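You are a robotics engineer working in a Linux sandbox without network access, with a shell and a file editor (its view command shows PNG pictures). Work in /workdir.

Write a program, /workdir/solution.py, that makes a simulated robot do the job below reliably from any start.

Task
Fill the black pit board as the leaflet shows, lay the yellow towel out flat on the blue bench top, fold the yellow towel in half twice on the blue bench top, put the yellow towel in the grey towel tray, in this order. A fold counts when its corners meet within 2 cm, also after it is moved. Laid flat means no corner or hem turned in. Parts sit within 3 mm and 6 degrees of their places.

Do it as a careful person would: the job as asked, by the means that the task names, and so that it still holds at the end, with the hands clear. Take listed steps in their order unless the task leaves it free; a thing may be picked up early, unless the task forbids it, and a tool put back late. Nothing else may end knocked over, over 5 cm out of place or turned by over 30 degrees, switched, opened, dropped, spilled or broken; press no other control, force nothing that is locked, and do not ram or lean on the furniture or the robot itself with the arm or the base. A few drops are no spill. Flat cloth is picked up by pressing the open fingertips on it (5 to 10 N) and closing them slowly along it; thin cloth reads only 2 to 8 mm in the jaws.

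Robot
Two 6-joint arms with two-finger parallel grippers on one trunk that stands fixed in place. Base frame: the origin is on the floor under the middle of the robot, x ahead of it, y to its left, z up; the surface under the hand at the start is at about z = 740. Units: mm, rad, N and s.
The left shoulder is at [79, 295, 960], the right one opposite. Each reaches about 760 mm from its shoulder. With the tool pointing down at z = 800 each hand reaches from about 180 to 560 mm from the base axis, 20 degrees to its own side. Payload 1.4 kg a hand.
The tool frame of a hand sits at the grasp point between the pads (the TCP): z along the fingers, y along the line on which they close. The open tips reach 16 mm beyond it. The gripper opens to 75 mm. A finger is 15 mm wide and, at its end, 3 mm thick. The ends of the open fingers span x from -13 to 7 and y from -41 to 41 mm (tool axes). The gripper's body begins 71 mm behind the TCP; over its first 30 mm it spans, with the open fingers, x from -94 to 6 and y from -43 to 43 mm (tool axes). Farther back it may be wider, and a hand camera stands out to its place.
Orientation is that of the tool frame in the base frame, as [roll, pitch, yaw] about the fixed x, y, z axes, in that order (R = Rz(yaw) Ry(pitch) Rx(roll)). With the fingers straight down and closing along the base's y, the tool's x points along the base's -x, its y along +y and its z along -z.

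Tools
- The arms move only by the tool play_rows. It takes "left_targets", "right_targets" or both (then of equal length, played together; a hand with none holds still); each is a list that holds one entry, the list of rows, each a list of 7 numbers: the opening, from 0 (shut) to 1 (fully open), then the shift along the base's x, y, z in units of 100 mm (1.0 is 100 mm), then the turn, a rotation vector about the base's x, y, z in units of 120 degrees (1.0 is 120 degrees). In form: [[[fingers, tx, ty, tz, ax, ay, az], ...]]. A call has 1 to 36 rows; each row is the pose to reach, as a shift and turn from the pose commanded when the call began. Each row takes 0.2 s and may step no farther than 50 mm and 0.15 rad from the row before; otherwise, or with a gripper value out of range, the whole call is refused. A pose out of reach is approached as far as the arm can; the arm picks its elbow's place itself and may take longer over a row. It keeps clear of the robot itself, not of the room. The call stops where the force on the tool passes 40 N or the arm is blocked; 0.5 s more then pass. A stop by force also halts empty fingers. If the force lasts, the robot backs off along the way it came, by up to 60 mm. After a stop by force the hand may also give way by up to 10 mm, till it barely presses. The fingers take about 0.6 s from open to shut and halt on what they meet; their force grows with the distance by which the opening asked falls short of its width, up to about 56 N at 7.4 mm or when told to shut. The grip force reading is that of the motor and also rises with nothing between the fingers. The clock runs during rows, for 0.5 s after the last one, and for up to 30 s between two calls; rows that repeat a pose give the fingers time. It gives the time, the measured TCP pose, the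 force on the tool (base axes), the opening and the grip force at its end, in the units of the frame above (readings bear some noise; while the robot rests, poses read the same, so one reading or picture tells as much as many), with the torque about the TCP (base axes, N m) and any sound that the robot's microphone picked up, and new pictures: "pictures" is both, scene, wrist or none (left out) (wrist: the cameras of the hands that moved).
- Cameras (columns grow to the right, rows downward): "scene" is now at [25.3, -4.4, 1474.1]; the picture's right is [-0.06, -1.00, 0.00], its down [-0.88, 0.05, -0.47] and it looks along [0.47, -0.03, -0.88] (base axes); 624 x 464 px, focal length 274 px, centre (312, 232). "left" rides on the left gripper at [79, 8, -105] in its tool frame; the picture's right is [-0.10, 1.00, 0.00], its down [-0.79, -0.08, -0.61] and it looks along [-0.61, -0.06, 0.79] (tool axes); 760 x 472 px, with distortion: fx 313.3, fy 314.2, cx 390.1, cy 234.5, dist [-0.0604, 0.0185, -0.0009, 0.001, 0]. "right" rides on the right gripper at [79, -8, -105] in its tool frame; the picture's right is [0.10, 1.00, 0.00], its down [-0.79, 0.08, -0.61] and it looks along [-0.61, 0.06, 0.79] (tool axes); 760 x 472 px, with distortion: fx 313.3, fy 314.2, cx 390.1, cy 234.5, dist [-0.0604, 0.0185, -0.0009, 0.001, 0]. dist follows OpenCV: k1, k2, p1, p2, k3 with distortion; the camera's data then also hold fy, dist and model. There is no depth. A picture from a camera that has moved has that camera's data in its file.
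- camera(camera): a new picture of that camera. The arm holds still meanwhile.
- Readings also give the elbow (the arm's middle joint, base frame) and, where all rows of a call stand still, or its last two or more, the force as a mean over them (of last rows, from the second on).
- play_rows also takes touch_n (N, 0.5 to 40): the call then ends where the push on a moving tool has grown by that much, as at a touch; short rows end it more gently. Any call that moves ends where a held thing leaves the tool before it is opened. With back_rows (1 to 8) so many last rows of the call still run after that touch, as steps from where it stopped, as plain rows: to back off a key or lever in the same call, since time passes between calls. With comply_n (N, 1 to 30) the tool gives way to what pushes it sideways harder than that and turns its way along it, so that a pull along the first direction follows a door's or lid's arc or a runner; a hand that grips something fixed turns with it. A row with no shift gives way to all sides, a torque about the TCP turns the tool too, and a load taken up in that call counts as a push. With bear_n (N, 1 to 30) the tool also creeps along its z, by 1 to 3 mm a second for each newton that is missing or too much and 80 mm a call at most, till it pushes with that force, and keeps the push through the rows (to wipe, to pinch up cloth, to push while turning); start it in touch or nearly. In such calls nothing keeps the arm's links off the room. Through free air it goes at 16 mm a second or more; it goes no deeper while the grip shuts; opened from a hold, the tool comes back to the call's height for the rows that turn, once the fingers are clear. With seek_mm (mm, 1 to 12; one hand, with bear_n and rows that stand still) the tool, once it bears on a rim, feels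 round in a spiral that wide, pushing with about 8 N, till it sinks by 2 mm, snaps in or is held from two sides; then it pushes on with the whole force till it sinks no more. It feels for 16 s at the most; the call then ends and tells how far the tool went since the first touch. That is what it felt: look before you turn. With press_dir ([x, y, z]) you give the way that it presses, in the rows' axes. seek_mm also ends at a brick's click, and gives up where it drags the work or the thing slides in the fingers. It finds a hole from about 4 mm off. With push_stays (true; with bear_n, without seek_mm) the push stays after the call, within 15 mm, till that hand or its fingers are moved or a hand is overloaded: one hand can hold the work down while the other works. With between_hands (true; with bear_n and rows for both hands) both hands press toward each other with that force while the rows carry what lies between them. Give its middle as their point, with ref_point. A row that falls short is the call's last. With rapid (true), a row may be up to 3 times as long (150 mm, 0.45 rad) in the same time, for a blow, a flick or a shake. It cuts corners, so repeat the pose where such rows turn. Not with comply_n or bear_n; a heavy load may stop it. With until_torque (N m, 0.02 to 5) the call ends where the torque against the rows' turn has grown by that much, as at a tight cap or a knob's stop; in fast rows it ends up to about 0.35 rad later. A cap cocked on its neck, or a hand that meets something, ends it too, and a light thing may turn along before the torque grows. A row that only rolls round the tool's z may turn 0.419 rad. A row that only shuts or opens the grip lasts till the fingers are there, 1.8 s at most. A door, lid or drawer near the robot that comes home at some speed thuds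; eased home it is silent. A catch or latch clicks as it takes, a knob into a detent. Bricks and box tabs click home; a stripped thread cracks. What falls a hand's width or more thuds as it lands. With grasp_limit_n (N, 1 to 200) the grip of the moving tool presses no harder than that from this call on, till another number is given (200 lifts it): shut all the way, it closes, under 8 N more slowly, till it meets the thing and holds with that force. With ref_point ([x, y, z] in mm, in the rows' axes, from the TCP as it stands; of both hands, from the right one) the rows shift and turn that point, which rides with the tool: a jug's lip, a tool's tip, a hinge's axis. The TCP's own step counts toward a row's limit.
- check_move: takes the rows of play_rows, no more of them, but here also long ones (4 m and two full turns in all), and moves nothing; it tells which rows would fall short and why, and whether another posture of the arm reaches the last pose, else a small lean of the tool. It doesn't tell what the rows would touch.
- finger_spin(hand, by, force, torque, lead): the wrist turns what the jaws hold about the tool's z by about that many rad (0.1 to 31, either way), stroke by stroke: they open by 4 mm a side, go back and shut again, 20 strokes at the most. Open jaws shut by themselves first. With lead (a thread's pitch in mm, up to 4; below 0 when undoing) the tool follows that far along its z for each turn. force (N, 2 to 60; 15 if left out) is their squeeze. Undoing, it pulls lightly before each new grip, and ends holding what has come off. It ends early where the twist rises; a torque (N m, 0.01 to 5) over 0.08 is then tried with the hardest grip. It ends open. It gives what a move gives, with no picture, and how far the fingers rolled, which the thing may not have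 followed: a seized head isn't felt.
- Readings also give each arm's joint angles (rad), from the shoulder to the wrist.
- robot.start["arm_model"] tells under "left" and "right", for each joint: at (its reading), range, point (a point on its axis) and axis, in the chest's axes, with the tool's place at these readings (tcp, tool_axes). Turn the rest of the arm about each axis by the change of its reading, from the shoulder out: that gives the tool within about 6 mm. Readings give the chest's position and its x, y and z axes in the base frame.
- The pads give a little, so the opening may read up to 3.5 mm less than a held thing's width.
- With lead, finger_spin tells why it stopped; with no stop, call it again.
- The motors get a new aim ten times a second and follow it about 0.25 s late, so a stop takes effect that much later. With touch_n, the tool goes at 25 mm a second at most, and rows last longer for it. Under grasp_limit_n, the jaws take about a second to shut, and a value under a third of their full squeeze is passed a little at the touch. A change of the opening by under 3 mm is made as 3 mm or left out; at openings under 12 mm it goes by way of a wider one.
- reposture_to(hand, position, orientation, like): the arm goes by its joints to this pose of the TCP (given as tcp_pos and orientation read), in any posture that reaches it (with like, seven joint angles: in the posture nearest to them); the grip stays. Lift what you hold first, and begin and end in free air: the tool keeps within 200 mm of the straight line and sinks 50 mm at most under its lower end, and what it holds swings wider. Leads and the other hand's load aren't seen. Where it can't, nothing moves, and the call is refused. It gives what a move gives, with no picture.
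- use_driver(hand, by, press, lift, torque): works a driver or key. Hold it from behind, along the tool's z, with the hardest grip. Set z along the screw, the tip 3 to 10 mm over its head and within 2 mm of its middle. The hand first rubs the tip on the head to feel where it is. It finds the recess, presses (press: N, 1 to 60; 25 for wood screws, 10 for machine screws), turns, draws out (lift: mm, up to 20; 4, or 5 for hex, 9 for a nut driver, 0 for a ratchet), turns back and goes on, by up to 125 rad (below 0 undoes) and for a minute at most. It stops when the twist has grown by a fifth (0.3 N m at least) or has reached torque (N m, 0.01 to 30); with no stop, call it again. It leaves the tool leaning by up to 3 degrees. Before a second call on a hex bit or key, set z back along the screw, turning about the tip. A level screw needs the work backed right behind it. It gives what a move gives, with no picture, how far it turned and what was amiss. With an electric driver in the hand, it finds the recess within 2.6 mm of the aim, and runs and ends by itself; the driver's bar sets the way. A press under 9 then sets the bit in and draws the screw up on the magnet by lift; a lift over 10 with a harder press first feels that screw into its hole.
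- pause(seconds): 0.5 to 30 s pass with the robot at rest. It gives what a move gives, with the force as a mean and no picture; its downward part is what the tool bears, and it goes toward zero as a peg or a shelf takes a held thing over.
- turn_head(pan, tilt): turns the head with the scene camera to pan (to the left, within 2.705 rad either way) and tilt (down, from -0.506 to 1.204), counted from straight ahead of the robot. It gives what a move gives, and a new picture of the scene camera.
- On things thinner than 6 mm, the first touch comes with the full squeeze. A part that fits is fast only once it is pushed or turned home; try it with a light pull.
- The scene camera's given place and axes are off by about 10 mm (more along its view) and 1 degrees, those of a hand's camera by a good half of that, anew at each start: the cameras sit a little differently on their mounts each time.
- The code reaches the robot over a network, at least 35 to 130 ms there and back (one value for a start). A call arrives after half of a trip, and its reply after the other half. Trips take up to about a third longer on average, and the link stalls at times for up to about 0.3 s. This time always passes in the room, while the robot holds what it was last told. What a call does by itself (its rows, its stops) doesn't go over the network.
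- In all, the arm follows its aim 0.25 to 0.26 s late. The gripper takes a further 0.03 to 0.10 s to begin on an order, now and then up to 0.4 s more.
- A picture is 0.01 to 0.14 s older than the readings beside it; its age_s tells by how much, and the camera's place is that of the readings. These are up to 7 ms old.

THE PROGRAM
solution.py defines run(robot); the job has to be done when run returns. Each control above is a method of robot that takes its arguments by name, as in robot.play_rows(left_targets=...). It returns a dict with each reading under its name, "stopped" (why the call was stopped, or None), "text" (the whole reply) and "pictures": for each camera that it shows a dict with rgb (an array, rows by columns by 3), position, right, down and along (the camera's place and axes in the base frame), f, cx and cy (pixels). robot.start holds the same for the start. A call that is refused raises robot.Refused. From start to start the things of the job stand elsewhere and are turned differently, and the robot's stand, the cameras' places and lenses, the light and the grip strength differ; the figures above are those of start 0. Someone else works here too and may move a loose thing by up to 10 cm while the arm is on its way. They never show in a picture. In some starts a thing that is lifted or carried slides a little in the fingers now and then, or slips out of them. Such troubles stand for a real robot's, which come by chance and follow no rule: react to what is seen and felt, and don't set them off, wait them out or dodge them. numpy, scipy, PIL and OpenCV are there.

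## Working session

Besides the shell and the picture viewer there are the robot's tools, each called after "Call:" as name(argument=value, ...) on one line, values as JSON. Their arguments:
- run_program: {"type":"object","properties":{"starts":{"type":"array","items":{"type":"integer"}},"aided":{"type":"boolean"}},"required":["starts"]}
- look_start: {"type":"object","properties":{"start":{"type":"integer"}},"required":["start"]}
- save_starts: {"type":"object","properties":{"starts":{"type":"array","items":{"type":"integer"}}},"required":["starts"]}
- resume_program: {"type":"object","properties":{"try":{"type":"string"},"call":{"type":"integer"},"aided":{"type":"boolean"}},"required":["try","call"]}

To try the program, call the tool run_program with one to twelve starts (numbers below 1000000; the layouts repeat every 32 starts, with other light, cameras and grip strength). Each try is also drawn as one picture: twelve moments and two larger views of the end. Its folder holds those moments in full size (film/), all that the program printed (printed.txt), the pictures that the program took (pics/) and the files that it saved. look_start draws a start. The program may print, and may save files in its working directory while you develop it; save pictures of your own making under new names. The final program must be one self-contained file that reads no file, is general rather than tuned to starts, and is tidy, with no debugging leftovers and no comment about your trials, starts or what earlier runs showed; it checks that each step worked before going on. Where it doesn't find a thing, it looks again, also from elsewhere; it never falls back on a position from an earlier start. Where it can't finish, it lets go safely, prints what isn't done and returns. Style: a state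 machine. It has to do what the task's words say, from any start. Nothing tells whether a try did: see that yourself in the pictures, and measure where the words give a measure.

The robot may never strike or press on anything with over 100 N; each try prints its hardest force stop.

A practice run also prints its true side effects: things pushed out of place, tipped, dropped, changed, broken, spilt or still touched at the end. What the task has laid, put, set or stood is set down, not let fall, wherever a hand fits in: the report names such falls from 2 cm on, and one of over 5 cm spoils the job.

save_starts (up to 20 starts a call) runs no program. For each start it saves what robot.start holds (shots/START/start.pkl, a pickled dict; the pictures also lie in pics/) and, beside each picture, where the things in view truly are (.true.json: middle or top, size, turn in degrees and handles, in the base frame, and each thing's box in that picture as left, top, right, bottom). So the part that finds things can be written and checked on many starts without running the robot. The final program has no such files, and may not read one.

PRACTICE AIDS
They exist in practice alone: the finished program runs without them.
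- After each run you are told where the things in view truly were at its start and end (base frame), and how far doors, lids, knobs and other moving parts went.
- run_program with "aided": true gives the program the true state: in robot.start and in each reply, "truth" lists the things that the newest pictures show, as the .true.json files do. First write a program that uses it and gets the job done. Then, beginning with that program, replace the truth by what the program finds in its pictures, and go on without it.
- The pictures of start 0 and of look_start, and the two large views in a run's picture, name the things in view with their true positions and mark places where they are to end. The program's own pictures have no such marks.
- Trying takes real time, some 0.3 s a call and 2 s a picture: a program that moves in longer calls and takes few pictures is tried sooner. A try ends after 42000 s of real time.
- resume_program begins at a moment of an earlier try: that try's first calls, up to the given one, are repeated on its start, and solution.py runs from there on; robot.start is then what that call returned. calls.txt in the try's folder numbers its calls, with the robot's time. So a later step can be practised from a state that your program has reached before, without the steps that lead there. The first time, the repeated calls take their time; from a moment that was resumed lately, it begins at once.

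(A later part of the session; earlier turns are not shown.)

```bash
cd /workdir && cat src/70_parts.py
```

```text
# ---------------------------------------------------------------- handling the parts

PAD = np.array([-1.5, 0.0, 9.5])
PLAY = 12.0
SQUEEZE = 45
LEANS = range(-20, 41, 10)


Style = collections.namedtuple("Style", "lean skew roll grip", defaults=(0, 0, 0))
Style.__doc__ = "How to take a part: the hand's lean, turn off the part's axis and roll about it; which grip of a pen."


def holding(point, heading, lean, floor=-math.inf, roll=0.0, width=0.0):
    """The tool pose with the pads at a point, or as near over it as the fingertips stay above a floor."""
    T = pose(point, rz(heading) @ rx(roll) @ ry(math.pi - lean)) @ pose(-PAD)
    lowest = apply(T, [[x, y * width / 2, 16.2] for x in (-5.5, 6.5) for y in (-1, 1)])[:, 2].min()
    return shifted(T, UP * max(0.0, floor - lowest))


def grasps(part, T, style):
    """Tool poses for taking a part that rests at T. A ring that has fallen over is taken by its flange."""
    turn, lean = part.spot(T)[1] + rad(style.skew), rad(style.lean)
    if isinstance(part, Pen):
        point = apply(T, [0, 0, part.grips[style.grip]])
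        return [holding(point, turn, lean, point[2] - part.width / 2 + 1.5, rad(style.roll), part.width)]
    headings = turn + np.radians(np.arange(90, 450, 60 if part.period < rad(90) else 20))
    if part.rest(T) is part.rests[0]:
        return [holding(T[:3, 3], heading, lean, max(T[2, 3], BENCH - 1) + part.flange + 2) for heading in headings]
    on_side, point = part.rest(T) is part.rests[2], apply(T, [0, 0, part.flange / 2])
    return [holding(point, heading, lean) for heading in ([turn, turn + math.pi] if on_side else headings)]


def makeshift_styles(part):
    """All ways to take a part just to move it, and what each costs."""
    if isinstance(part, Pen):
        styles = itertools.product((-15, 0, 15, 30), (0, 180), (0, -12, 12, -22, 22, -32, 32), (0, 1))
    else:
        styles = itertools.product(range(-45, 46, 5), (0,) if part.has_fallen() else (0, -15, 15, 30))
    styles = [Style(*style) for style in styles]
    return {s: abs(s.lean - 15) / 30 + abs(wrap(s.skew, 180)) / 15 + abs(s.roll) / 10 for s in styles}


def resting_holds(part, style):
    """A part's poses in a hand that has taken it off the bench."""
    T = part.at([0, 0], 0)
    return [inv(grasp) @ T for grasp in grasps(part, T, style)]


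def upright_holds(part, lean):
    """A part's poses in a hand that can seat it. A pen is gripped across its clip's direction."""
    if isinstance(part, Pen):
        return [inv(holding([0, 0, part.grips[1]], rad(heading), rad(lean))) for heading in (90, -90)]
    return resting_holds(part, Style(lean))


def hands_apart(part, giving, taking):
    """The gap between two hands that hold one part so."""
    return gap_between(*(placed(inv(hold), hand_balls(part.width + 2 * PLAY)) for hold in (giving, taking)))


def fitting_styles(part, leans):
    """The ways to take a part after which it can be seated with one of these leans, and what each costs."""
    if isinstance(part, Ring):
        return {Style(lean): cost for lean, cost in leans.items()}
    styles = {}
    for style in [Style(lean, skew) for lean in LEANS for skew in (0, 180)]:
        gaps = {lean: hands_apart(part, resting_holds(part, style)[0], upright_holds(part, lean)[0]) for lean in leans}
        styles[style] = abs(style.lean - 15) / 20 + min(leans[lean] + crowding(gaps[lean]) for lean in leans)
    return styles


def held_fit(view, solids, pad):
    """Fit a part, given in the pads' axes, that may have slid between them; or pivoted, where that is clearly so."""
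    ray = unit(apply(inv(pad), view.eye) * [1, 0, 1])
    slid = slide(view, solids, [pad @ pose(ray * d) for d in (0, -7, 7)], 44, BENCH_BLUE)[:1]
    starts = [pad] + [pose(T[:3, 3], pad[:3, :3]) for _, T in slid]
    fits = [Fit([view], solids, T, [4, 0.5, 4, 0.1, 0.1, 2], pad, (6, 4, 3, 2, 2), BENCH_BLUE) for T in starts]
    best = max(fits, key=lambda fit: fit.count)
    if best.share > 0.66:
        return best
    starts = [pad @ pose(R=ry(rad(tip))) for tip in (0, -8, 8)]
    fits = [Fit([view], solids, T, [3, 0.5, 3, 1, 5, 1], pad, (14, 8, 5, 3, 2), BENCH_BLUE) for T in starts]
    pivoted = max(fits, key=lambda fit: fit.count)
    return pivoted if pivoted.count > 1.15 * best.count else best


def pen_aside(view, pen, T, across):
    """How far the lower end of a pen in the jaws lies to the side of where T has it, by its two flanks."""
    radius, spots = pen.marks[0][0], np.arange(-16, 16.1, 0.25)
    points = apply(T, np.arange(6, 24)[:, None] * UP)[:, None] + spots[:, None] * across
    slope = gaussian_filter1d(view.sample(view.tones, view.project(points)), 2, axis=1, order=1)
    edges = np.tanh(30 * norm(slope, axis=2)).mean(0)
    flanks = np.interp(spots - radius, spots, edges, 0, 0) * np.interp(spots + radius, spots, edges, 0, 0)
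    return spots[(flanks * np.exp(-0.5 * (spots / 7) ** 2)).argmax()]


def down_pen(view, image, T, mark, angles, reach):
    """Samples of an image and their slopes down some lines on a pen's near side, and the middle line's points."""
    front = bearing(apply(inv(T), view.eye))
    rim = np.array([level(front + rad(angle)) * mark[0] + UP * mark[1] for angle in angles])
    points = apply(T, rim[:, None] + np.arange(reach, -reach, -0.25)[:, None] * UP)
    samples = view.sample(image, view.project(points))
    return samples, 8 * gaussian_filter1d(samples, 3, axis=1, order=1), points[len(rim) // 2]


def first_peak(values, least):
    return next(iter(np.flatnonzero((values == maximum_filter1d(values, 9)) & (values > least))), None)


def pen_hold(view, pen, G, hold):
    """How an upright pen sits in a hand at G, by where its flanks and its two marks show; None if they are unclear."""
    swing = pen_aside(view, pen, G @ hold, G[:3, 1]) / (pen.grips[1] - 15)
    hold = pose(PAD, rotm(swing * np.cross([0, 1, 0], hold[:3, 2]))) @ pose(-PAD) @ hold
    rgb, slope, lower = down_pen(view, view.rgb, G @ hold, pen.marks[0], range(-42, 43, 14), 28)
    end = first_peak(np.median(norm(slope, axis=2), axis=0) / (norm(np.median(rgb[:, :20], axis=(0, 1))) + 15), 0.11)
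    _, slope, upper = down_pen(view, view.tones, G @ hold, pen.marks[1], (-12, 0, 12), 17)
    change = slope.mean(0) @ pen.contrast
    joint = first_peak(change, max(0.12, 0.6 * change.max()))
    if end is None or joint is None:
        return None
    seen, expected = np.array([lower[end], upper[joint]]), [lower[len(lower) // 2], upper[len(upper) // 2]]
    normals = unit(np.cross(seen - view.eye, G[:3, 1]))
    A, b = normals @ G[:3, :3], (normals * (seen - expected)).sum(1)
    shift = np.linalg.solve(A.T @ A + 0.005 * np.eye(3), A.T @ b)
    return shifted(hold, shift) if norm(shift) < 17 else None


class Handler:
    """Takes the parts off the bench and seats them on the board."""

    def __init__(self, mover):
        self.mover, self.rig, self.scene, self.arms = mover, mover.rig, mover.scene, mover.arms
        self.disparity = {arm: np.zeros(3) for arm in self.arms.values()}  # how far off the other hand sees its load

    def handiest(self, arm, choices, clearance, width, rise):
        """The best of some (cost, tool pose, ...) choices that the arm can come down to from `rise` above."""

        def tightness(choice):
            return crowding(min(clearance(shifted(choice[1], UP * z), width, True, False) for z in (0, rise / 2, rise)))

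        def effort(T):
            return max(strain(arm, T), strain(arm, shifted(T, UP * rise))) + self.mover.whim(T)

        return least_costly([(cost + effort(T), T, *more) for cost, T, *more in choices], tightness)

    def seating(self, arm, part, hold):
        """The best (cost, tool pose, the part's pose on the board) for a part that is held so, or None."""
        board, choices = self.scene.board, []
        for seat, turn in itertools.product(self.scene.free_seats(part), range(0, 360, 15)):
            place = pose(seat, rz(rad(turn)))
            unlike = isinstance(part, Ring) and abs(wrap(rad(turn), part.period)) > 0.01
            far_first = 8 - norm(apply(board.T, seat) - shoulder(arm.hand)) / 100
            choices.append((0.8 * unlike + far_first, board.T @ place @ inv(hold), place))
        return self.handiest(arm, choices, self.mover.room(arm, part, other=False), part.loose, part.depth + 22)

    def seating_leans(self, part):
        """The arm that is to seat a part, and what each lean of its hand costs there."""
        for arm in self.by_nearness(self.scene.board.middle()):
            seatings = {lean: self.seating(arm, part, upright_holds(part, lean)[0]) for lean in LEANS}
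            costs = {lean: best[0] + abs(lean - 15) / 20 for lean, best in seatings.items() if best}
            if costs:
                return arm, costs
        raise Trouble(f"the place of the {part.name} is out of reach")

    def by_nearness(self, point):
        return sorted(self.arms.values(), key=lambda arm: norm(point - shoulder(arm.hand)))

    def best_grasp(self, arm, part, styles, T=None, but=()):
        """The best (cost, tool pose, style) for taking a part, given what each style costs later, or None."""
        T, choices = part.T if T is None else T, []
        for style, cost in styles.items():
            for G in grasps(part, T, style):
                askance = 0 if part.rest(T) is part.rests[0] else 5 * (1 - G[:3, 2] @ T[:3, 2])
                choices.append((cost + askance + arm.distance(G) / 6, G, style))
        return self.handiest(arm, choices, self.mover.room(arm, part, *but, other=False), part.girth(T) + PLAY, 40)

    def is_covered(self, part):
        """Whether the towel lies on a part, or so near it that the fingers would catch the cloth."""

        def can_take(*but):
            return any(self.best_grasp(arm, part, makeshift_styles(part), but=but) for arm in self.arms.values())

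        return self.scene.covers(part) or not can_take() and can_take(self.scene.heap)

    def recognise(self, view, part, close=False):
        """Update a resting part's pose from a hand's picture; tells whether it was seen."""
        fit = resting_fit(view.among(self.scene.things(part)), part, part.T)
        if not close and (fit.share < 0.75 or fit.count < 30):
            other = self.scene.find(view, part, part.spot()[0], least=0.45)
            fit = other if other and other.share > fit.share else fit
        if fit.share < 0.4 or fit.count < 25:
            return False
        part.T = fit.T
        return True

    def confirm(self, part, first):
        """Get a close look at a resting part, with a certain arm if that can; tells whether it is there."""
        for arm, distances in ((first, (230, 280, 340)), (first, (400, 330, 460)), (self.mover.other(first), (300, 400))):
            view = self.mover.look_at(arm, part.middle(), distances)
            if view and self.recognise(view, part):
                return True
        part.T = None
        return False

    def locate(self, part, first):
        """Tells whether a part rests where it was seen or, failing that, anywhere else on the bench."""
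        if part.T is not None and self.confirm(part, first):
            return True
        part.floor, middle = BENCH, self.scene.bench.T[1, 3]
        spots = [np.array([x, middle + y, BENCH]) for x in (200, 520) for y in (420, 140, -140, -420)]
        for spot in sorted(spots, key=lambda spot: abs(spot[1] - first.T[1, 3]) + spot[0]):
            view = self.mover.look_at(self.by_nearness(spot)[0], spot, (380, 320, 460))
            fit = view and self.scene.find(view, part, least=0.45)
            if fit:
                part.T = fit.T
                if self.confirm(part, first):
                    return True
        return False

    def inspect(self, part, first):
        if not self.locate(part, first):
            raise Trouble(f"the {part.name} is nowhere to be seen")

    def picker(self, part):
        """The arm that is to take a part off the bench; a pen changes hands before it is seated."""
        seater = self.seating_leans(part)[0]
        return self.mover.other(seater) if isinstance(part, Pen) else seater

    def fetch(self, part):
        """Get a part that has been located into the hand that is to seat it; gives that arm."""
        (seater, leans), picker = self.seating_leans(part), self.picker(part)
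        styles = fitting_styles(part, leans)
        if not self.best_grasp(picker, part, styles):
            self.bring_nearer(part, picker, styles)
        self.pick(picker, part, styles)
        if picker.width > part.width + 1.5:
            raise Trouble(f"the {part.name} does not sit square in the jaws")
        if picker is not seater:
            self.hand_over(picker, seater, leans)
        return seater

    def set_upright(self, part):
        """Turn a ring that has fallen over, by passing it from hand to hand."""
        styles = makeshift_styles(part)
        for giver in self.by_nearness(part.middle()):
            if self.best_grasp(giver, part, styles):
                taker = self.mover.other(giver)
                self.pick(giver, part, styles)
                self.hand_over(giver, taker, {lean: abs(lean - 20) / 20 for lean in LEANS})
                return self.put_aside(taker)
        raise Trouble(f"the {part.name} cannot be taken where it has fallen")

    def bring_nearer(self, part, picker, styles):
        """Move a part to where it can be taken in one of the styles."""
        anyhow = makeshift_styles(part)
        for arm in self.by_nearness(part.middle()):
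            if self.best_grasp(arm, part, anyhow):
                self.pick(arm, part, anyhow)
                self.put_aside(arm, lambda T: self.best_grasp(picker, part, styles, T))
                return self.inspect(part, picker)
        raise Trouble(f"the {part.name} cannot be taken where it lies")

    def hover(self, arm, part, styles):
        """Get over a resting part and see that it is still there; gives the pose for taking it."""
        rest = part.rest(part.T)
        for _ in range(4):
            best = self.best_grasp(arm, part, styles)
            if not best:
                raise Trouble(f"the {part.name} cannot be taken where it lies")
            self.mover.travel(arm, shifted(best[1], UP * 40), margin=20)
            seen = self.recognise(self.rig.hand_view(arm), part, close=True)
            if not seen:
                self.inspect(part, arm)
            if part.rest(part.T) is not rest:
                raise Trouble(f"the {part.name} does not lie as it seemed to")
            grasp = min(grasps(part, part.T, best[2]), key=lambda G: strides(G, best[1]))
            if seen and norm(grasp[:3, 3] - best[1][:3, 3]) < 16 and strides(grasp, best[1]) < 4.5:
                return grasp
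        raise Trouble(f"the {part.name} does not keep still")

    def pick(self, arm, part, styles):
        """Take a part off the bench in one of the styles; higher up where the jaws meet its flange."""
        width = part.girth(part.T)
< truncated lines 284-297 >
...     self.rig.grip({arm: width + PLAY + 4}, grasp_limit_n=200)
        self.note_hold(arm, part)
        self.rig.lift({arm: UP * 25})
        self.check_hold(arm)

    def note_hold(self, arm, part):
        """Reckon with a part in the jaws, which have set it square between them."""
        hold = inv(arm.T) @ part.T
        axis = hold[:3, 2]
        hold = pose(hold[:3, 3], rotm(np.cross(axis, unit(axis * [1, 0, 1]))) @ hold[:3, :3])
        gripped = apply(hold, [0, 0, (PAD - hold[:3, 3]) @ hold[:3, 2]])
        arm.held, arm.hold, part.floor = part, shifted(hold, [0, -gripped[1], 0]), BENCH
        arm.measures = [arm.hold]
        self.check_hold(arm)

    def check_hold(self, arm):
        part = arm.held
        part.T = arm.T @ arm.hold
        if not part.width - 5 < arm.width < part.widest + 3:
            arm.held, part.T = None, part.at(*part.spot())
            raise Trouble(f"the {part.name} is not in the jaws")

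    def refit_hold(self, arm, view):
        """Measure how the part sits in the jaws."""
        solids = [moved(solid, pose(-PAD) @ arm.hold) for solid in arm.held.held_solids]
        fit = held_fit(view.among(self.scene.things(arm.held)), solids, arm.T @ pose(PAD))
        if fit.share > 0.5 and fit.count > 25:
            arm.hold = inv(arm.T) @ fit.T @ pose(-PAD) @ arm.hold
        self.check_hold(arm)

    def gauge_pen(self, arm, view):
        """Measure how an upright pen sits in the jaws; one stray measure is outvoted by the two before it."""
        first = arm.measures[0]
        hold = pen_hold(view, arm.held, arm.T, first)
        if hold is not None:
            arm.measures.append(hold)
            arm.hold = nudged(first, np.median([offset(first, H) for H in arm.measures[-3:]], axis=0))
        self.check_hold(arm)

    def meeting(self, giver, taker, leans):
        """The best (cost, giver's pose, taker's pose, taker's hold) for passing a part on, low over the bench."""
        part, choices = giver.held, []
        backs = {giver: pose([0, 0, -50]), taker: pose([0, 0, -part.clear - 12])}
        holds = [(cost, hold) for lean, cost in leans.items() for hold in upright_holds(part, lean)]
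        holds = [(cost + crowding(hands_apart(part, giver.hold, hold), 1.0), hold) for cost, hold in holds]
        holds = sorted(holds, key=lambda entry: entry[0])[: 4 if isinstance(part, Pen) else 24]
        turns = Rotation.random(1500, random_state=0).as_matrix()
        turns = turns[turns[:, 2, 2] < 0.2]
        near = max(300, self.scene.bounds()[0][0] + 60)
        places = itertools.cycle(itertools.product((near, near + 70), (-120, -40, 40), (830, 870, 930, 1000)))
        for R, place in zip(turns, places):
            G = pose(place, R)
            own = strain(giver, G) + (place[2] - 830) / 60 + giver.distance(G) / 8 + self.mover.whim(G)
            for cost, hold in holds if own < 10 else ():
                T = G @ giver.hold @ inv(hold)
                apart = strain(taker, T @ backs[taker]) + strain(giver, G @ backs[giver])
                choices.append((own + cost + max(strain(taker, T), apart), G, T, hold))
        rooms = {arm: self.mover.room(arm, other=False) for arm in (giver, taker)}

        def tightness(choice):
            G, T, wide = choice[1], choice[2], max(giver.width, part.width) + 2 * PLAY
            around = [rooms[a](P @ back, wide) for a, P in ((giver, G), (taker, T)) for back in (pose(), backs[a])]
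            arms = gap_between(giver.balls(G, wide, False), taker.balls(T, wide))
            return crowding(min(around) - 12) + crowding(arms, 1.0)

        return least_costly(choices, tightness)

    def reach_for(self, taker, giver, hold):
        """Bring the open jaws round the part in the other hand. A shiny one is taken on trust more than by sight."""
        part, taker.opening = giver.held, giver.held.width + 2 * PLAY
        shiny = any(solid.shiny for solid in part.solids)
        spread = [1.5, 1.5, 4, 0.7, 0.7, 0.7] if shiny else [5, 5, 5, 0.7, 0.7, 0.7]
        T = prior = shifted(part.T, self.disparity[giver])
        self.mover.travel(taker, T @ inv(hold) @ pose([0, 0, -part.clear - 12]), margin=20)
        for back in (part.clear - 25, 20, 0):
            self.check_hold(giver)
            view = self.rig.hand_view(taker).among(self.scene.things(part) + gripper(giver.T, giver.width))
            starts = [T] + [pose(S[:3, 3], T[:3, :3]) for _, S in slide(view, part.held_solids, [T], 30, BENCH_BLUE)]
            fits = [Fit([view], part.held_solids, start, spread, prior, behind=BENCH_BLUE) for start in starts]
            fit = max(fits, key=lambda fit: fit.count)
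            T = fit.T if fit.share > 0.45 and fit.count > 25 else T
            self.rig.settle({taker: T @ inv(hold) @ pose([0, 0, -back])}, 1.5, 1 if back else 2, 0.3)
        if not shiny:
            self.disparity[giver] = np.clip(part.middle(T) - part.middle(), -10, 10)
        part.T = T

    def hand_over(self, giver, taker, leans):
        """Pass a part to the other hand, which takes it from its upper end."""
        part = giver.held
        self.refit_hold(giver, self.rig.hand_view(giver))
        best = self.meeting(giver, taker, leans)
        if not best:
            raise Trouble(f"the hands cannot meet to pass the {part.name}")
        self.mover.travel(giver, best[1], margin=20)
        self.refit_hold(giver, self.rig.hand_view(giver))
        self.reach_for(taker, giver, best[3])
        self.rig.grip({taker: 0}, grasp_limit_n=SQUEEZE)
        self.note_hold(taker, part)
        self.rig.grip({giver: giver.width + 2 * PLAY}, grasp_limit_n=200)
        giver.held = None
        self.rig.straight({giver: giver.T @ pose([0, 0, -50])}, 0.5)
        self.check_hold(taker)
        self.mover.step_aside(giver)

    def leave_to(self, holder):
        """Open the other hand and draw it back, where it is at the part that this one holds."""
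        other = self.mover.other(holder)
        holder.held.T, other.held = holder.T @ holder.hold, None
        if norm(other.T[:3, 3] - holder.T[:3, 3]) < 150:
            self.rig.grip({other: max(other.opening, other.width + 2 * PLAY)}, grasp_limit_n=200)
            self.rig.straight({other: within_reach(other, other.T, other.T @ pose([0, 0, -holder.held.clear]))}, 0.5)

    def lower(self, arm, goal):
        """Let the held part down in steps till it stalls, as the soft joints lag; gives how far it is from the goal."""
        owed = 0.0
        for _ in range(8):
            height = arm.T[2, 3] - goal[2, 3]
            if height < 1.5 or arm.force[2] > 5 or owed > 18:
                break
            aim = max(height - 14, -1.5)
            self.rig.settle({arm: shifted(goal, UP * aim)}, tries=1, speed=0.2)
            owed += arm.T[2, 3] - goal[2, 3] - aim
        return arm.T[2, 3] - goal[2, 3]

    def let_go(self, arm, rise):
        part, arm.held = arm.held, None
        self.rig.grip({arm: max(arm.width + 9, part.loose)}, grasp_limit_n=200)
        self.rig.settle({arm: shifted(arm.T, UP * rise)}, within=10, tries=2)

    def put_aside(self, arm, suits=lambda T: True):
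        """Set the part in the jaws down on a free spot of the bench, as near to its usual rest as the hand allows."""
        part, choices = arm.held, []
        low, high = self.scene.bounds()
        ways = [(4 * k, rest) for k, rest in enumerate(part.rests)]
        if isinstance(part, Pen):
            ways = [(slant / 2, part.rests[0] @ pose(R=ry(rad(-slant)))) for slant in (0, 20, 40, 60)]
        for x, y, turn in itertools.product(range(250, 480, 45), range(-280, 281, 70), range(0, 360, 30)):
            if x > low[0] + part.radius + 15 and low[1] + 100 < y < high[1] - 100:
                for cost, rest in ways:
                    T = part.at([x, y], rad(turn), rest) @ pose(R=rz(-bearing(arm.hold[2, :2])))
                    choices.append((abs(x - 340) / 100 + abs(y) / 150 + cost, T @ inv(arm.hold), T))
        clearance, things = self.mover.room(arm, other=False), self.scene.obstacles(part)

        def tightness(choice):
            room = min(clearance(choice[1], arm.width + 10, True, False), gap(placed(choice[2], part.balls), things) - 25)
            return crowding(room) if room < 3 or suits(choice[2]) else math.inf

        choices = [(c + max(strain(arm, G), strain(arm, shifted(G, UP * 40))), G, T) for c, G, T in choices]
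        best = least_costly(choices, tightness)
        if not best:
            raise Trouble(f"there is no free spot for the {part.name}")
        self.mover.travel(arm, shifted(best[1], UP * 25), margin=20)
        self.lower(arm, best[1])
        part.T = part.at(*part.spot(best[2]), part.rest(best[2]))
        self.let_go(arm, 50)

    def sight_seat(self, arm):
        """Look at the board and at the part in the jaws, in one picture; tells whether the board was seen."""
        view, board = self.rig.hand_view(arm), self.scene.board
        self.check_hold(arm)
        fit = self.mover.refit(view, board, reach=0) or self.mover.refit(view, board, reach=50)
        if fit:
            board.T = fit.T
        (self.refit_hold if isinstance(arm.held, Ring) else self.gauge_pen)(arm, view)
        return fit is not None

    def over_seat(self, arm, place, height):
        return self.scene.board.T @ shifted(place, UP * height) @ inv(arm.hold)

    def approach_seat(self, arm):
        """Carry the part in the jaws to above its place, wherever the board is by then; gives that place."""
        part, board = arm.held, self.scene.board
        for _ in range(4):
            best = self.seating(arm, part, arm.hold)
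            if not best:
                raise Trouble(f"the {part.name} cannot be seated as it is held")
            self.mover.travel(arm, self.over_seat(arm, best[2], part.depth + 40), margin=20)
            if not self.sight_seat(arm):
                self.mover.find_board(arm)
            elif norm(part.T[:2, 3] - (board.T @ best[2])[:2, 3]) < 20:
                return best[2]
        raise Trouble("the board does not keep still")

    def insert(self, arm, place, feel):
        """Line the part up over its place and let it down, feeling round if need be; tells whether it went home."""
        part = arm.held
        for height in (14, 9, 7, 7, 7):
            self.rig.settle({arm: self.over_seat(arm, place, part.depth + height)}, tries=1, speed=0.35)
            if not self.sight_seat(arm):
                return False
            miss = (inv(self.scene.board.T @ place) @ part.T)[:3, 3] - UP * part.depth
            if norm(miss[:2]) < 1.0 and miss[2] < 13:
                break
        home = self.over_seat(arm, place, 0)
        if self.lower(arm, home) > part.leeway and feel:
            self.rig.press([arm], 6, 2, seek_mm=5)
            self.rig.ease_off(arm)
            self.lower(arm, home)
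        self.check_hold(arm)
        miss = (inv(self.scene.board.T @ place) @ part.T)[:3, 3]
        return miss[2] < part.leeway and norm(miss[:2]) < 12

    def seat(self, arm):
        """Set the part in the jaws on its peg or into its tube, and let go.

        How far off the camera it is, is least sure, so later attempts aim a little nearer and farther.
        """
        part = arm.held
        for attempt, farther in enumerate((0, 0, -2.5, 2.5, -5, 5)):
            place = self.approach_seat(arm)
            ahead = unit(np.cross(arm.T[:3, 1], UP)) @ self.scene.board.T[:3, :3]
            if self.insert(arm, shifted(place, ahead * farther), attempt > 0 and isinstance(part, Ring)):
                part.seat = place
                self.let_go(arm, part.clear)
                return self.check_seat(arm, part)
            self.rig.lift({arm: UP * (part.depth + 20)})
        raise Trouble(f"the {part.name} did not go home")

    def check_seat(self, arm, part):
        """See that a part which was just let go has stayed in its place."""
        view, board = self.rig.hand_view(arm), self.scene.board
        fit = self.mover.refit(view, board, reach=0)
        if fit:
            board.T = fit.T
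        share = self.at_home(view, part)
        if share is not None and share < 0.33 and self.astray([part]):
            part.seat = None
            raise Trouble(f"the {part.name} has not stayed in its place")

    def at_home(self, view, part):
        """How much of a seated part's outline shows where it should; None if too little of it is in sight."""
        view = view.among(self.scene.things(part))
        crisp = [solid for solid in part.solids if not solid.shiny]
        fit = Fit([view], crisp, part.T, [1, 1, 1, 2, 2, 20], reaches=(4, 3, 2), behind=BENCH_BLUE)
        return fit.share if len(fit.edges[0][3]) > 14 else None

    def board_views(self):
        """Up to four pictures of the board, taken one by one from different sides."""
        board, seen_from = self.scene.board, []
        arm = self.by_nearness(board.middle())[0]
        self.mover.find_board(arm)
        for T in self.mover.viewpoints(arm, board.middle(), (260, 320, 380), margin=50):
            if len(seen_from) < 4 and all(strides(T, other) > 4 for other in seen_from):
                seen_from.append(T)
                self.mover.travel(arm, T)
                view = self.rig.hand_view(arm)
                fit = self.mover.refit(view, board)
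                if fit:
                    board.T = fit.T
                    yield view

    def astray(self, parts):
        """Those of the parts, thought seated, that no view of the board shows in their places."""
        doubts = {part: [] for part in parts}
        for view in self.board_views():
            shares = {part: self.at_home(view, part) for part in doubts}
            doubts = {part: doubts[part] + [s] * (s is not None) for part, s in shares.items() if (s or 0) < 0.4}
            if not doubts:
                break
        return [part for part, shares in doubts.items() if len(shares) > 1]

    def search_board(self, part):
        """Look whether a part that was lost near the board has landed on the plate, or even in its place."""
        board = self.scene.board
        if part.T is None or norm((part.middle() - board.middle())[:2]) > 260:
            return
        below = [seat for seat in self.scene.free_seats(part) if norm((apply(board.T, seat) - part.middle())[:2]) < 30]
        step, least = (15, 0.78) if isinstance(part, Ring) else (90, 0.5)
        part.T, part.floor = None, BENCH + PLATE
        for view in itertools.islice(self.board_views(), 4 if below else 2):
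            for seat, turn in itertools.product(below, np.arange(0, part.period, rad(step))):
                with part.supposed(board.T @ pose(seat, rz(turn))):
                    if (self.at_home(view, part) or 0) > least:
                        part.seat = pose(seat, rz(turn))
                        return
            fit = self.scene.find(view, part, board.spot()[0])
            if fit:
                part.T = fit.T
                return
        part.floor = BENCH
```

```bash
cd /workdir && head -70 runs/042_start482/log.txt | tail -32 | cut -c1-200; grep -h -B3 "Setback: the arm was stopped\|Setback: the arm met" runs/042_start{480,506,507}/log.txt | cut -c1-220
```

```text
 397 179.4 #145 sight_seat (True, 'l w35.1 hold [ 3.9  0.1 32. ] tilt -30.3', array([83.7, 40.4, 52.1]))
 400 180.3 #147 sight_seat (True, 'l w35.1 hold [ 3.9  0.1 32.1] tilt -30.3', array([84.8, 41.7, 49.1]))
 403 181.2 #149 sight_seat (True, 'l w35.1 hold [ 3.9  0.1 32.1] tilt -30.3', array([83. , 41.3, 44.2]))
 406 182.1 #151 sight_seat (True, 'l w35.1 hold [ 3.9  0.1 32.1] tilt -30.3', array([83. , 41.2, 44.2]))
 416 184.9 #154 lower (np.float64(-0.5), array([-2. ,  1.3, -1.1]))
 423 187.2 #157 seat ('blue wheel nut', '')
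 430 190.4 #159 locate ('socket', (array([337., 418., 760.]), np.float64(1.0)), {})
 446 197.5 #167 pick l w31.6 hold [ 5.3  0.  45.6] tilt -10.1
 451 199.4 #168   stop: stopped in row 5 (left hand): the held thing left the tool; the commanded pose is now the measured one
 451 199.4 #168 seat TROUBLE the arm was stopped on its way
 451 199.4 #168 seat_part TROUBLE the arm was stopped on its way
 451 199.4 #168 PRINT Setback: the arm was stopped on its way. 
 459 202.5 #171 find_board (array([486.4, 110.9, 740. ]), -1.2365061915671283)
 478 209.9 #177 recover 
 541 242.0 #193 locate ('socket', False, False)
 550 246.7 #195 displacement ('r', array([-2.5,  2.5]), 0.05)
 591 253.2 #200 shut CORNER [('r', [469, -177], '54/15/-9', '54/15/0', 'miss', [1, 0, -2], [0, 1, -3], 5.4)] was 
 602 254.5 #201 lifted [(5.4, [465, -180, 23])] 
 624 257.0 #204 carry ([('r', [543, -177, 38], array([2., 0., 6.]), 5.4)], '')
 624 257.0 #204 letgo [('r', [545, -176, 43], 5.4)] 
 654 263.6 #208 uncover_part 
 737 295.4 #224 locate ('socket', False, False)
 747 299.0 #226 displacement ('r', array([-5. , -2.5]), 0.01)
 794 306.9 #231 shut CORNER [('r', [654, -271], '16/35/9', '-41/35/0', 'miss', [1, 0, -2], [-2, -4, -9], 3.8)] was 
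 806 308.2 #232 lifted [(3.5, [655, -272, 21])] 
 853 312.9 #235 carry ([('r', [567, -270, 40], array([ -3.,   1., -11.]), 3.2)], '')
 853 312.9 #235 letgo [('r', [564, -269, 28], 3.2)] 
 957 329.1 #239 uncover_part 
1040 361.4 #255 locate ('socket', False, False)
1054 366.0 #257 displacement ('r', array([ 7.5, 15. ]), 0.02)
1105 372.3 #262 shut CORNER [('r', [479, -153], '54/15/-9', '54/15/0', 'miss', [2, 1, -2], [-5, 1, -7], 3.8)] was 
1119 373.8 #263 lifted [(3.8, [477, -152, 21])] 
 660 272.8 #233   stop: stopped in row 6 (right hand): the held thing left the tool; the commanded pose is now the measured one
 660 272.8 #233 hand_over TROUBLE the arm was stopped on its way
 660 272.8 #233 seat_part TROUBLE the arm was stopped on its way
 660 272.8 #233 PRINT Setback: the arm was stopped on its way. 
--
 232 106.7 #74 put_aside TROUBLE the arm was stopped on its way
 232 106.7 #74 bring_nearer TROUBLE the arm was stopped on its way
 232 106.7 #74 seat_part TROUBLE the arm was stopped on its way
 232 106.7 #74 PRINT Setback: the arm was stopped on its way. 
--
 331 147.5 #118 locate ('blue wheel nut', (array([304., 468., 751.]), np.float64(1.0)), {})
 341 153.0 #121 pick TROUBLE the arm met something
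 341 153.0 #121 seat_part TROUBLE the arm met something
 341 153.0 #121 PRINT Setback: the arm met something. 
```

```bash
cd /workdir && python dev/pics.py 3 042_start482:169-193; grep -n "class Ring" -A48 src/40_models.py; grep -n "socket" src/*.py | head
```

```text
12
168:class Ring(Thing):
169-    """A nut or the socket: it goes over a peg and is held from above, clear of its flange."""
170-
171-    leeway = 6  # how far above its seat it may be let go
172-
173-    def __init__(self, name, solids, period, width, flange, side_tilt, pegs, peg_top):
174-        super().__init__(name, solids, period, (pose(), tipped(solids, 180), tipped(solids, side_tilt)))
175-        self.width, self.widest, self.flange = width, 2 * self.radius, flange
176-        self.loose = self.widest + 6 if self.widest < width + 14 else width + 9  # an opening that cannot wedge it
177-        self.depth, self.clear = peg_top - PLATE, 50
178-        self.seats, self.seat = [np.array([x, y, PLATE]) for x, y in pegs], None
179-        centres = rings([(self.radius - 10, 10), (width / 2 - 8, self.height - 10)], 8)
180-        self.balls = np.c_[centres, np.full(16, 10)]
181-
182-    def girth(self, T):
183-        """Its width in jaws that take it where it rests at T."""
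184-        return self.width if self.rest(T) is self.rests[0] else self.widest
185-
186-
187-class Pen(Thing):
188-    """A tool that stands in a tube; its z runs from its lower to its upper end, past two places to hold it.
189-
190-    Its marks are the (radius, height) of its lower rim and of the joint where one colour gives way to another.
191-    """
192-
193-    leeway = 17
194-
195-    def __init__(self, name, solids, width, grips, tube, marks, colours):
196-        self.length = max(solid.high[2] for solid in solids)
197-        super().__init__(name, solids, 360, (pose([-self.length / 2, 0, width / 2], ry(rad(90))),))
198-        self.width, self.widest, self.loose, self.grips = width, width + 3, width + 9, grips
199-        self.depth, self.clear = TUBE_TOP - PLATE, self.length - grips[1] + 22
200-        self.seats, self.seat = [np.array([tube, 42, PLATE])], None
201-        self.marks, self.contrast = marks, unit(tone(colours[0]) - tone(colours[1]))
202-        self.balls = np.array([[0, 0, z, width / 2] for z in np.linspace(width / 2, self.length - 6, 12)])
203-
204-    def girth(self, _):
205-        return self.width
206-
207-
208-def kit():
209-    """The loose parts in the order of the leaflet."""
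210-    nuts = [
211-        Ring(f"{name} wheel nut", nut_solids(colour), 60, 36, 5, 112, [(x, -40), (x, 40)], PEG_TOP)
212-        for name, colour, x in (("red", RED, -84), ("blue", BLUE, 84))
213-        for _ in range(2)
214-    ]
215-    socket = Ring("socket", socket_solids(), 90, 32, 27.3, 90, [(0, -38)], WIDE_PEG_TOP)
216-    valve_tool = Pen("valve tool", valve_tool_solids(), 13, (14, 51), 0, ((6.5, 1.3), (1.8, 63.8)), (GREEN, SLATE))
src/40_models.py:53:def socket_solids():
src/40_models.py:64:def held_socket_solids():
src/40_models.py:65:    """The socket from close by, where its mirroring sides show against the board."""
src/40_models.py:68:    return sides + tops + socket_solids()[-1:]
src/40_models.py:169:    """A nut or the socket: it goes over a peg and is held from above, clear of its flange."""
src/40_models.py:215:    socket = Ring("socket", socket_solids(), 90, 32, 27.3, 90, [(0, -38)], WIDE_PEG_TOP)
src/40_models.py:219:    socket.held_solids = held_socket_solids()
src/40_models.py:221:    return [*nuts, socket, valve_tool, marker, tester]
```

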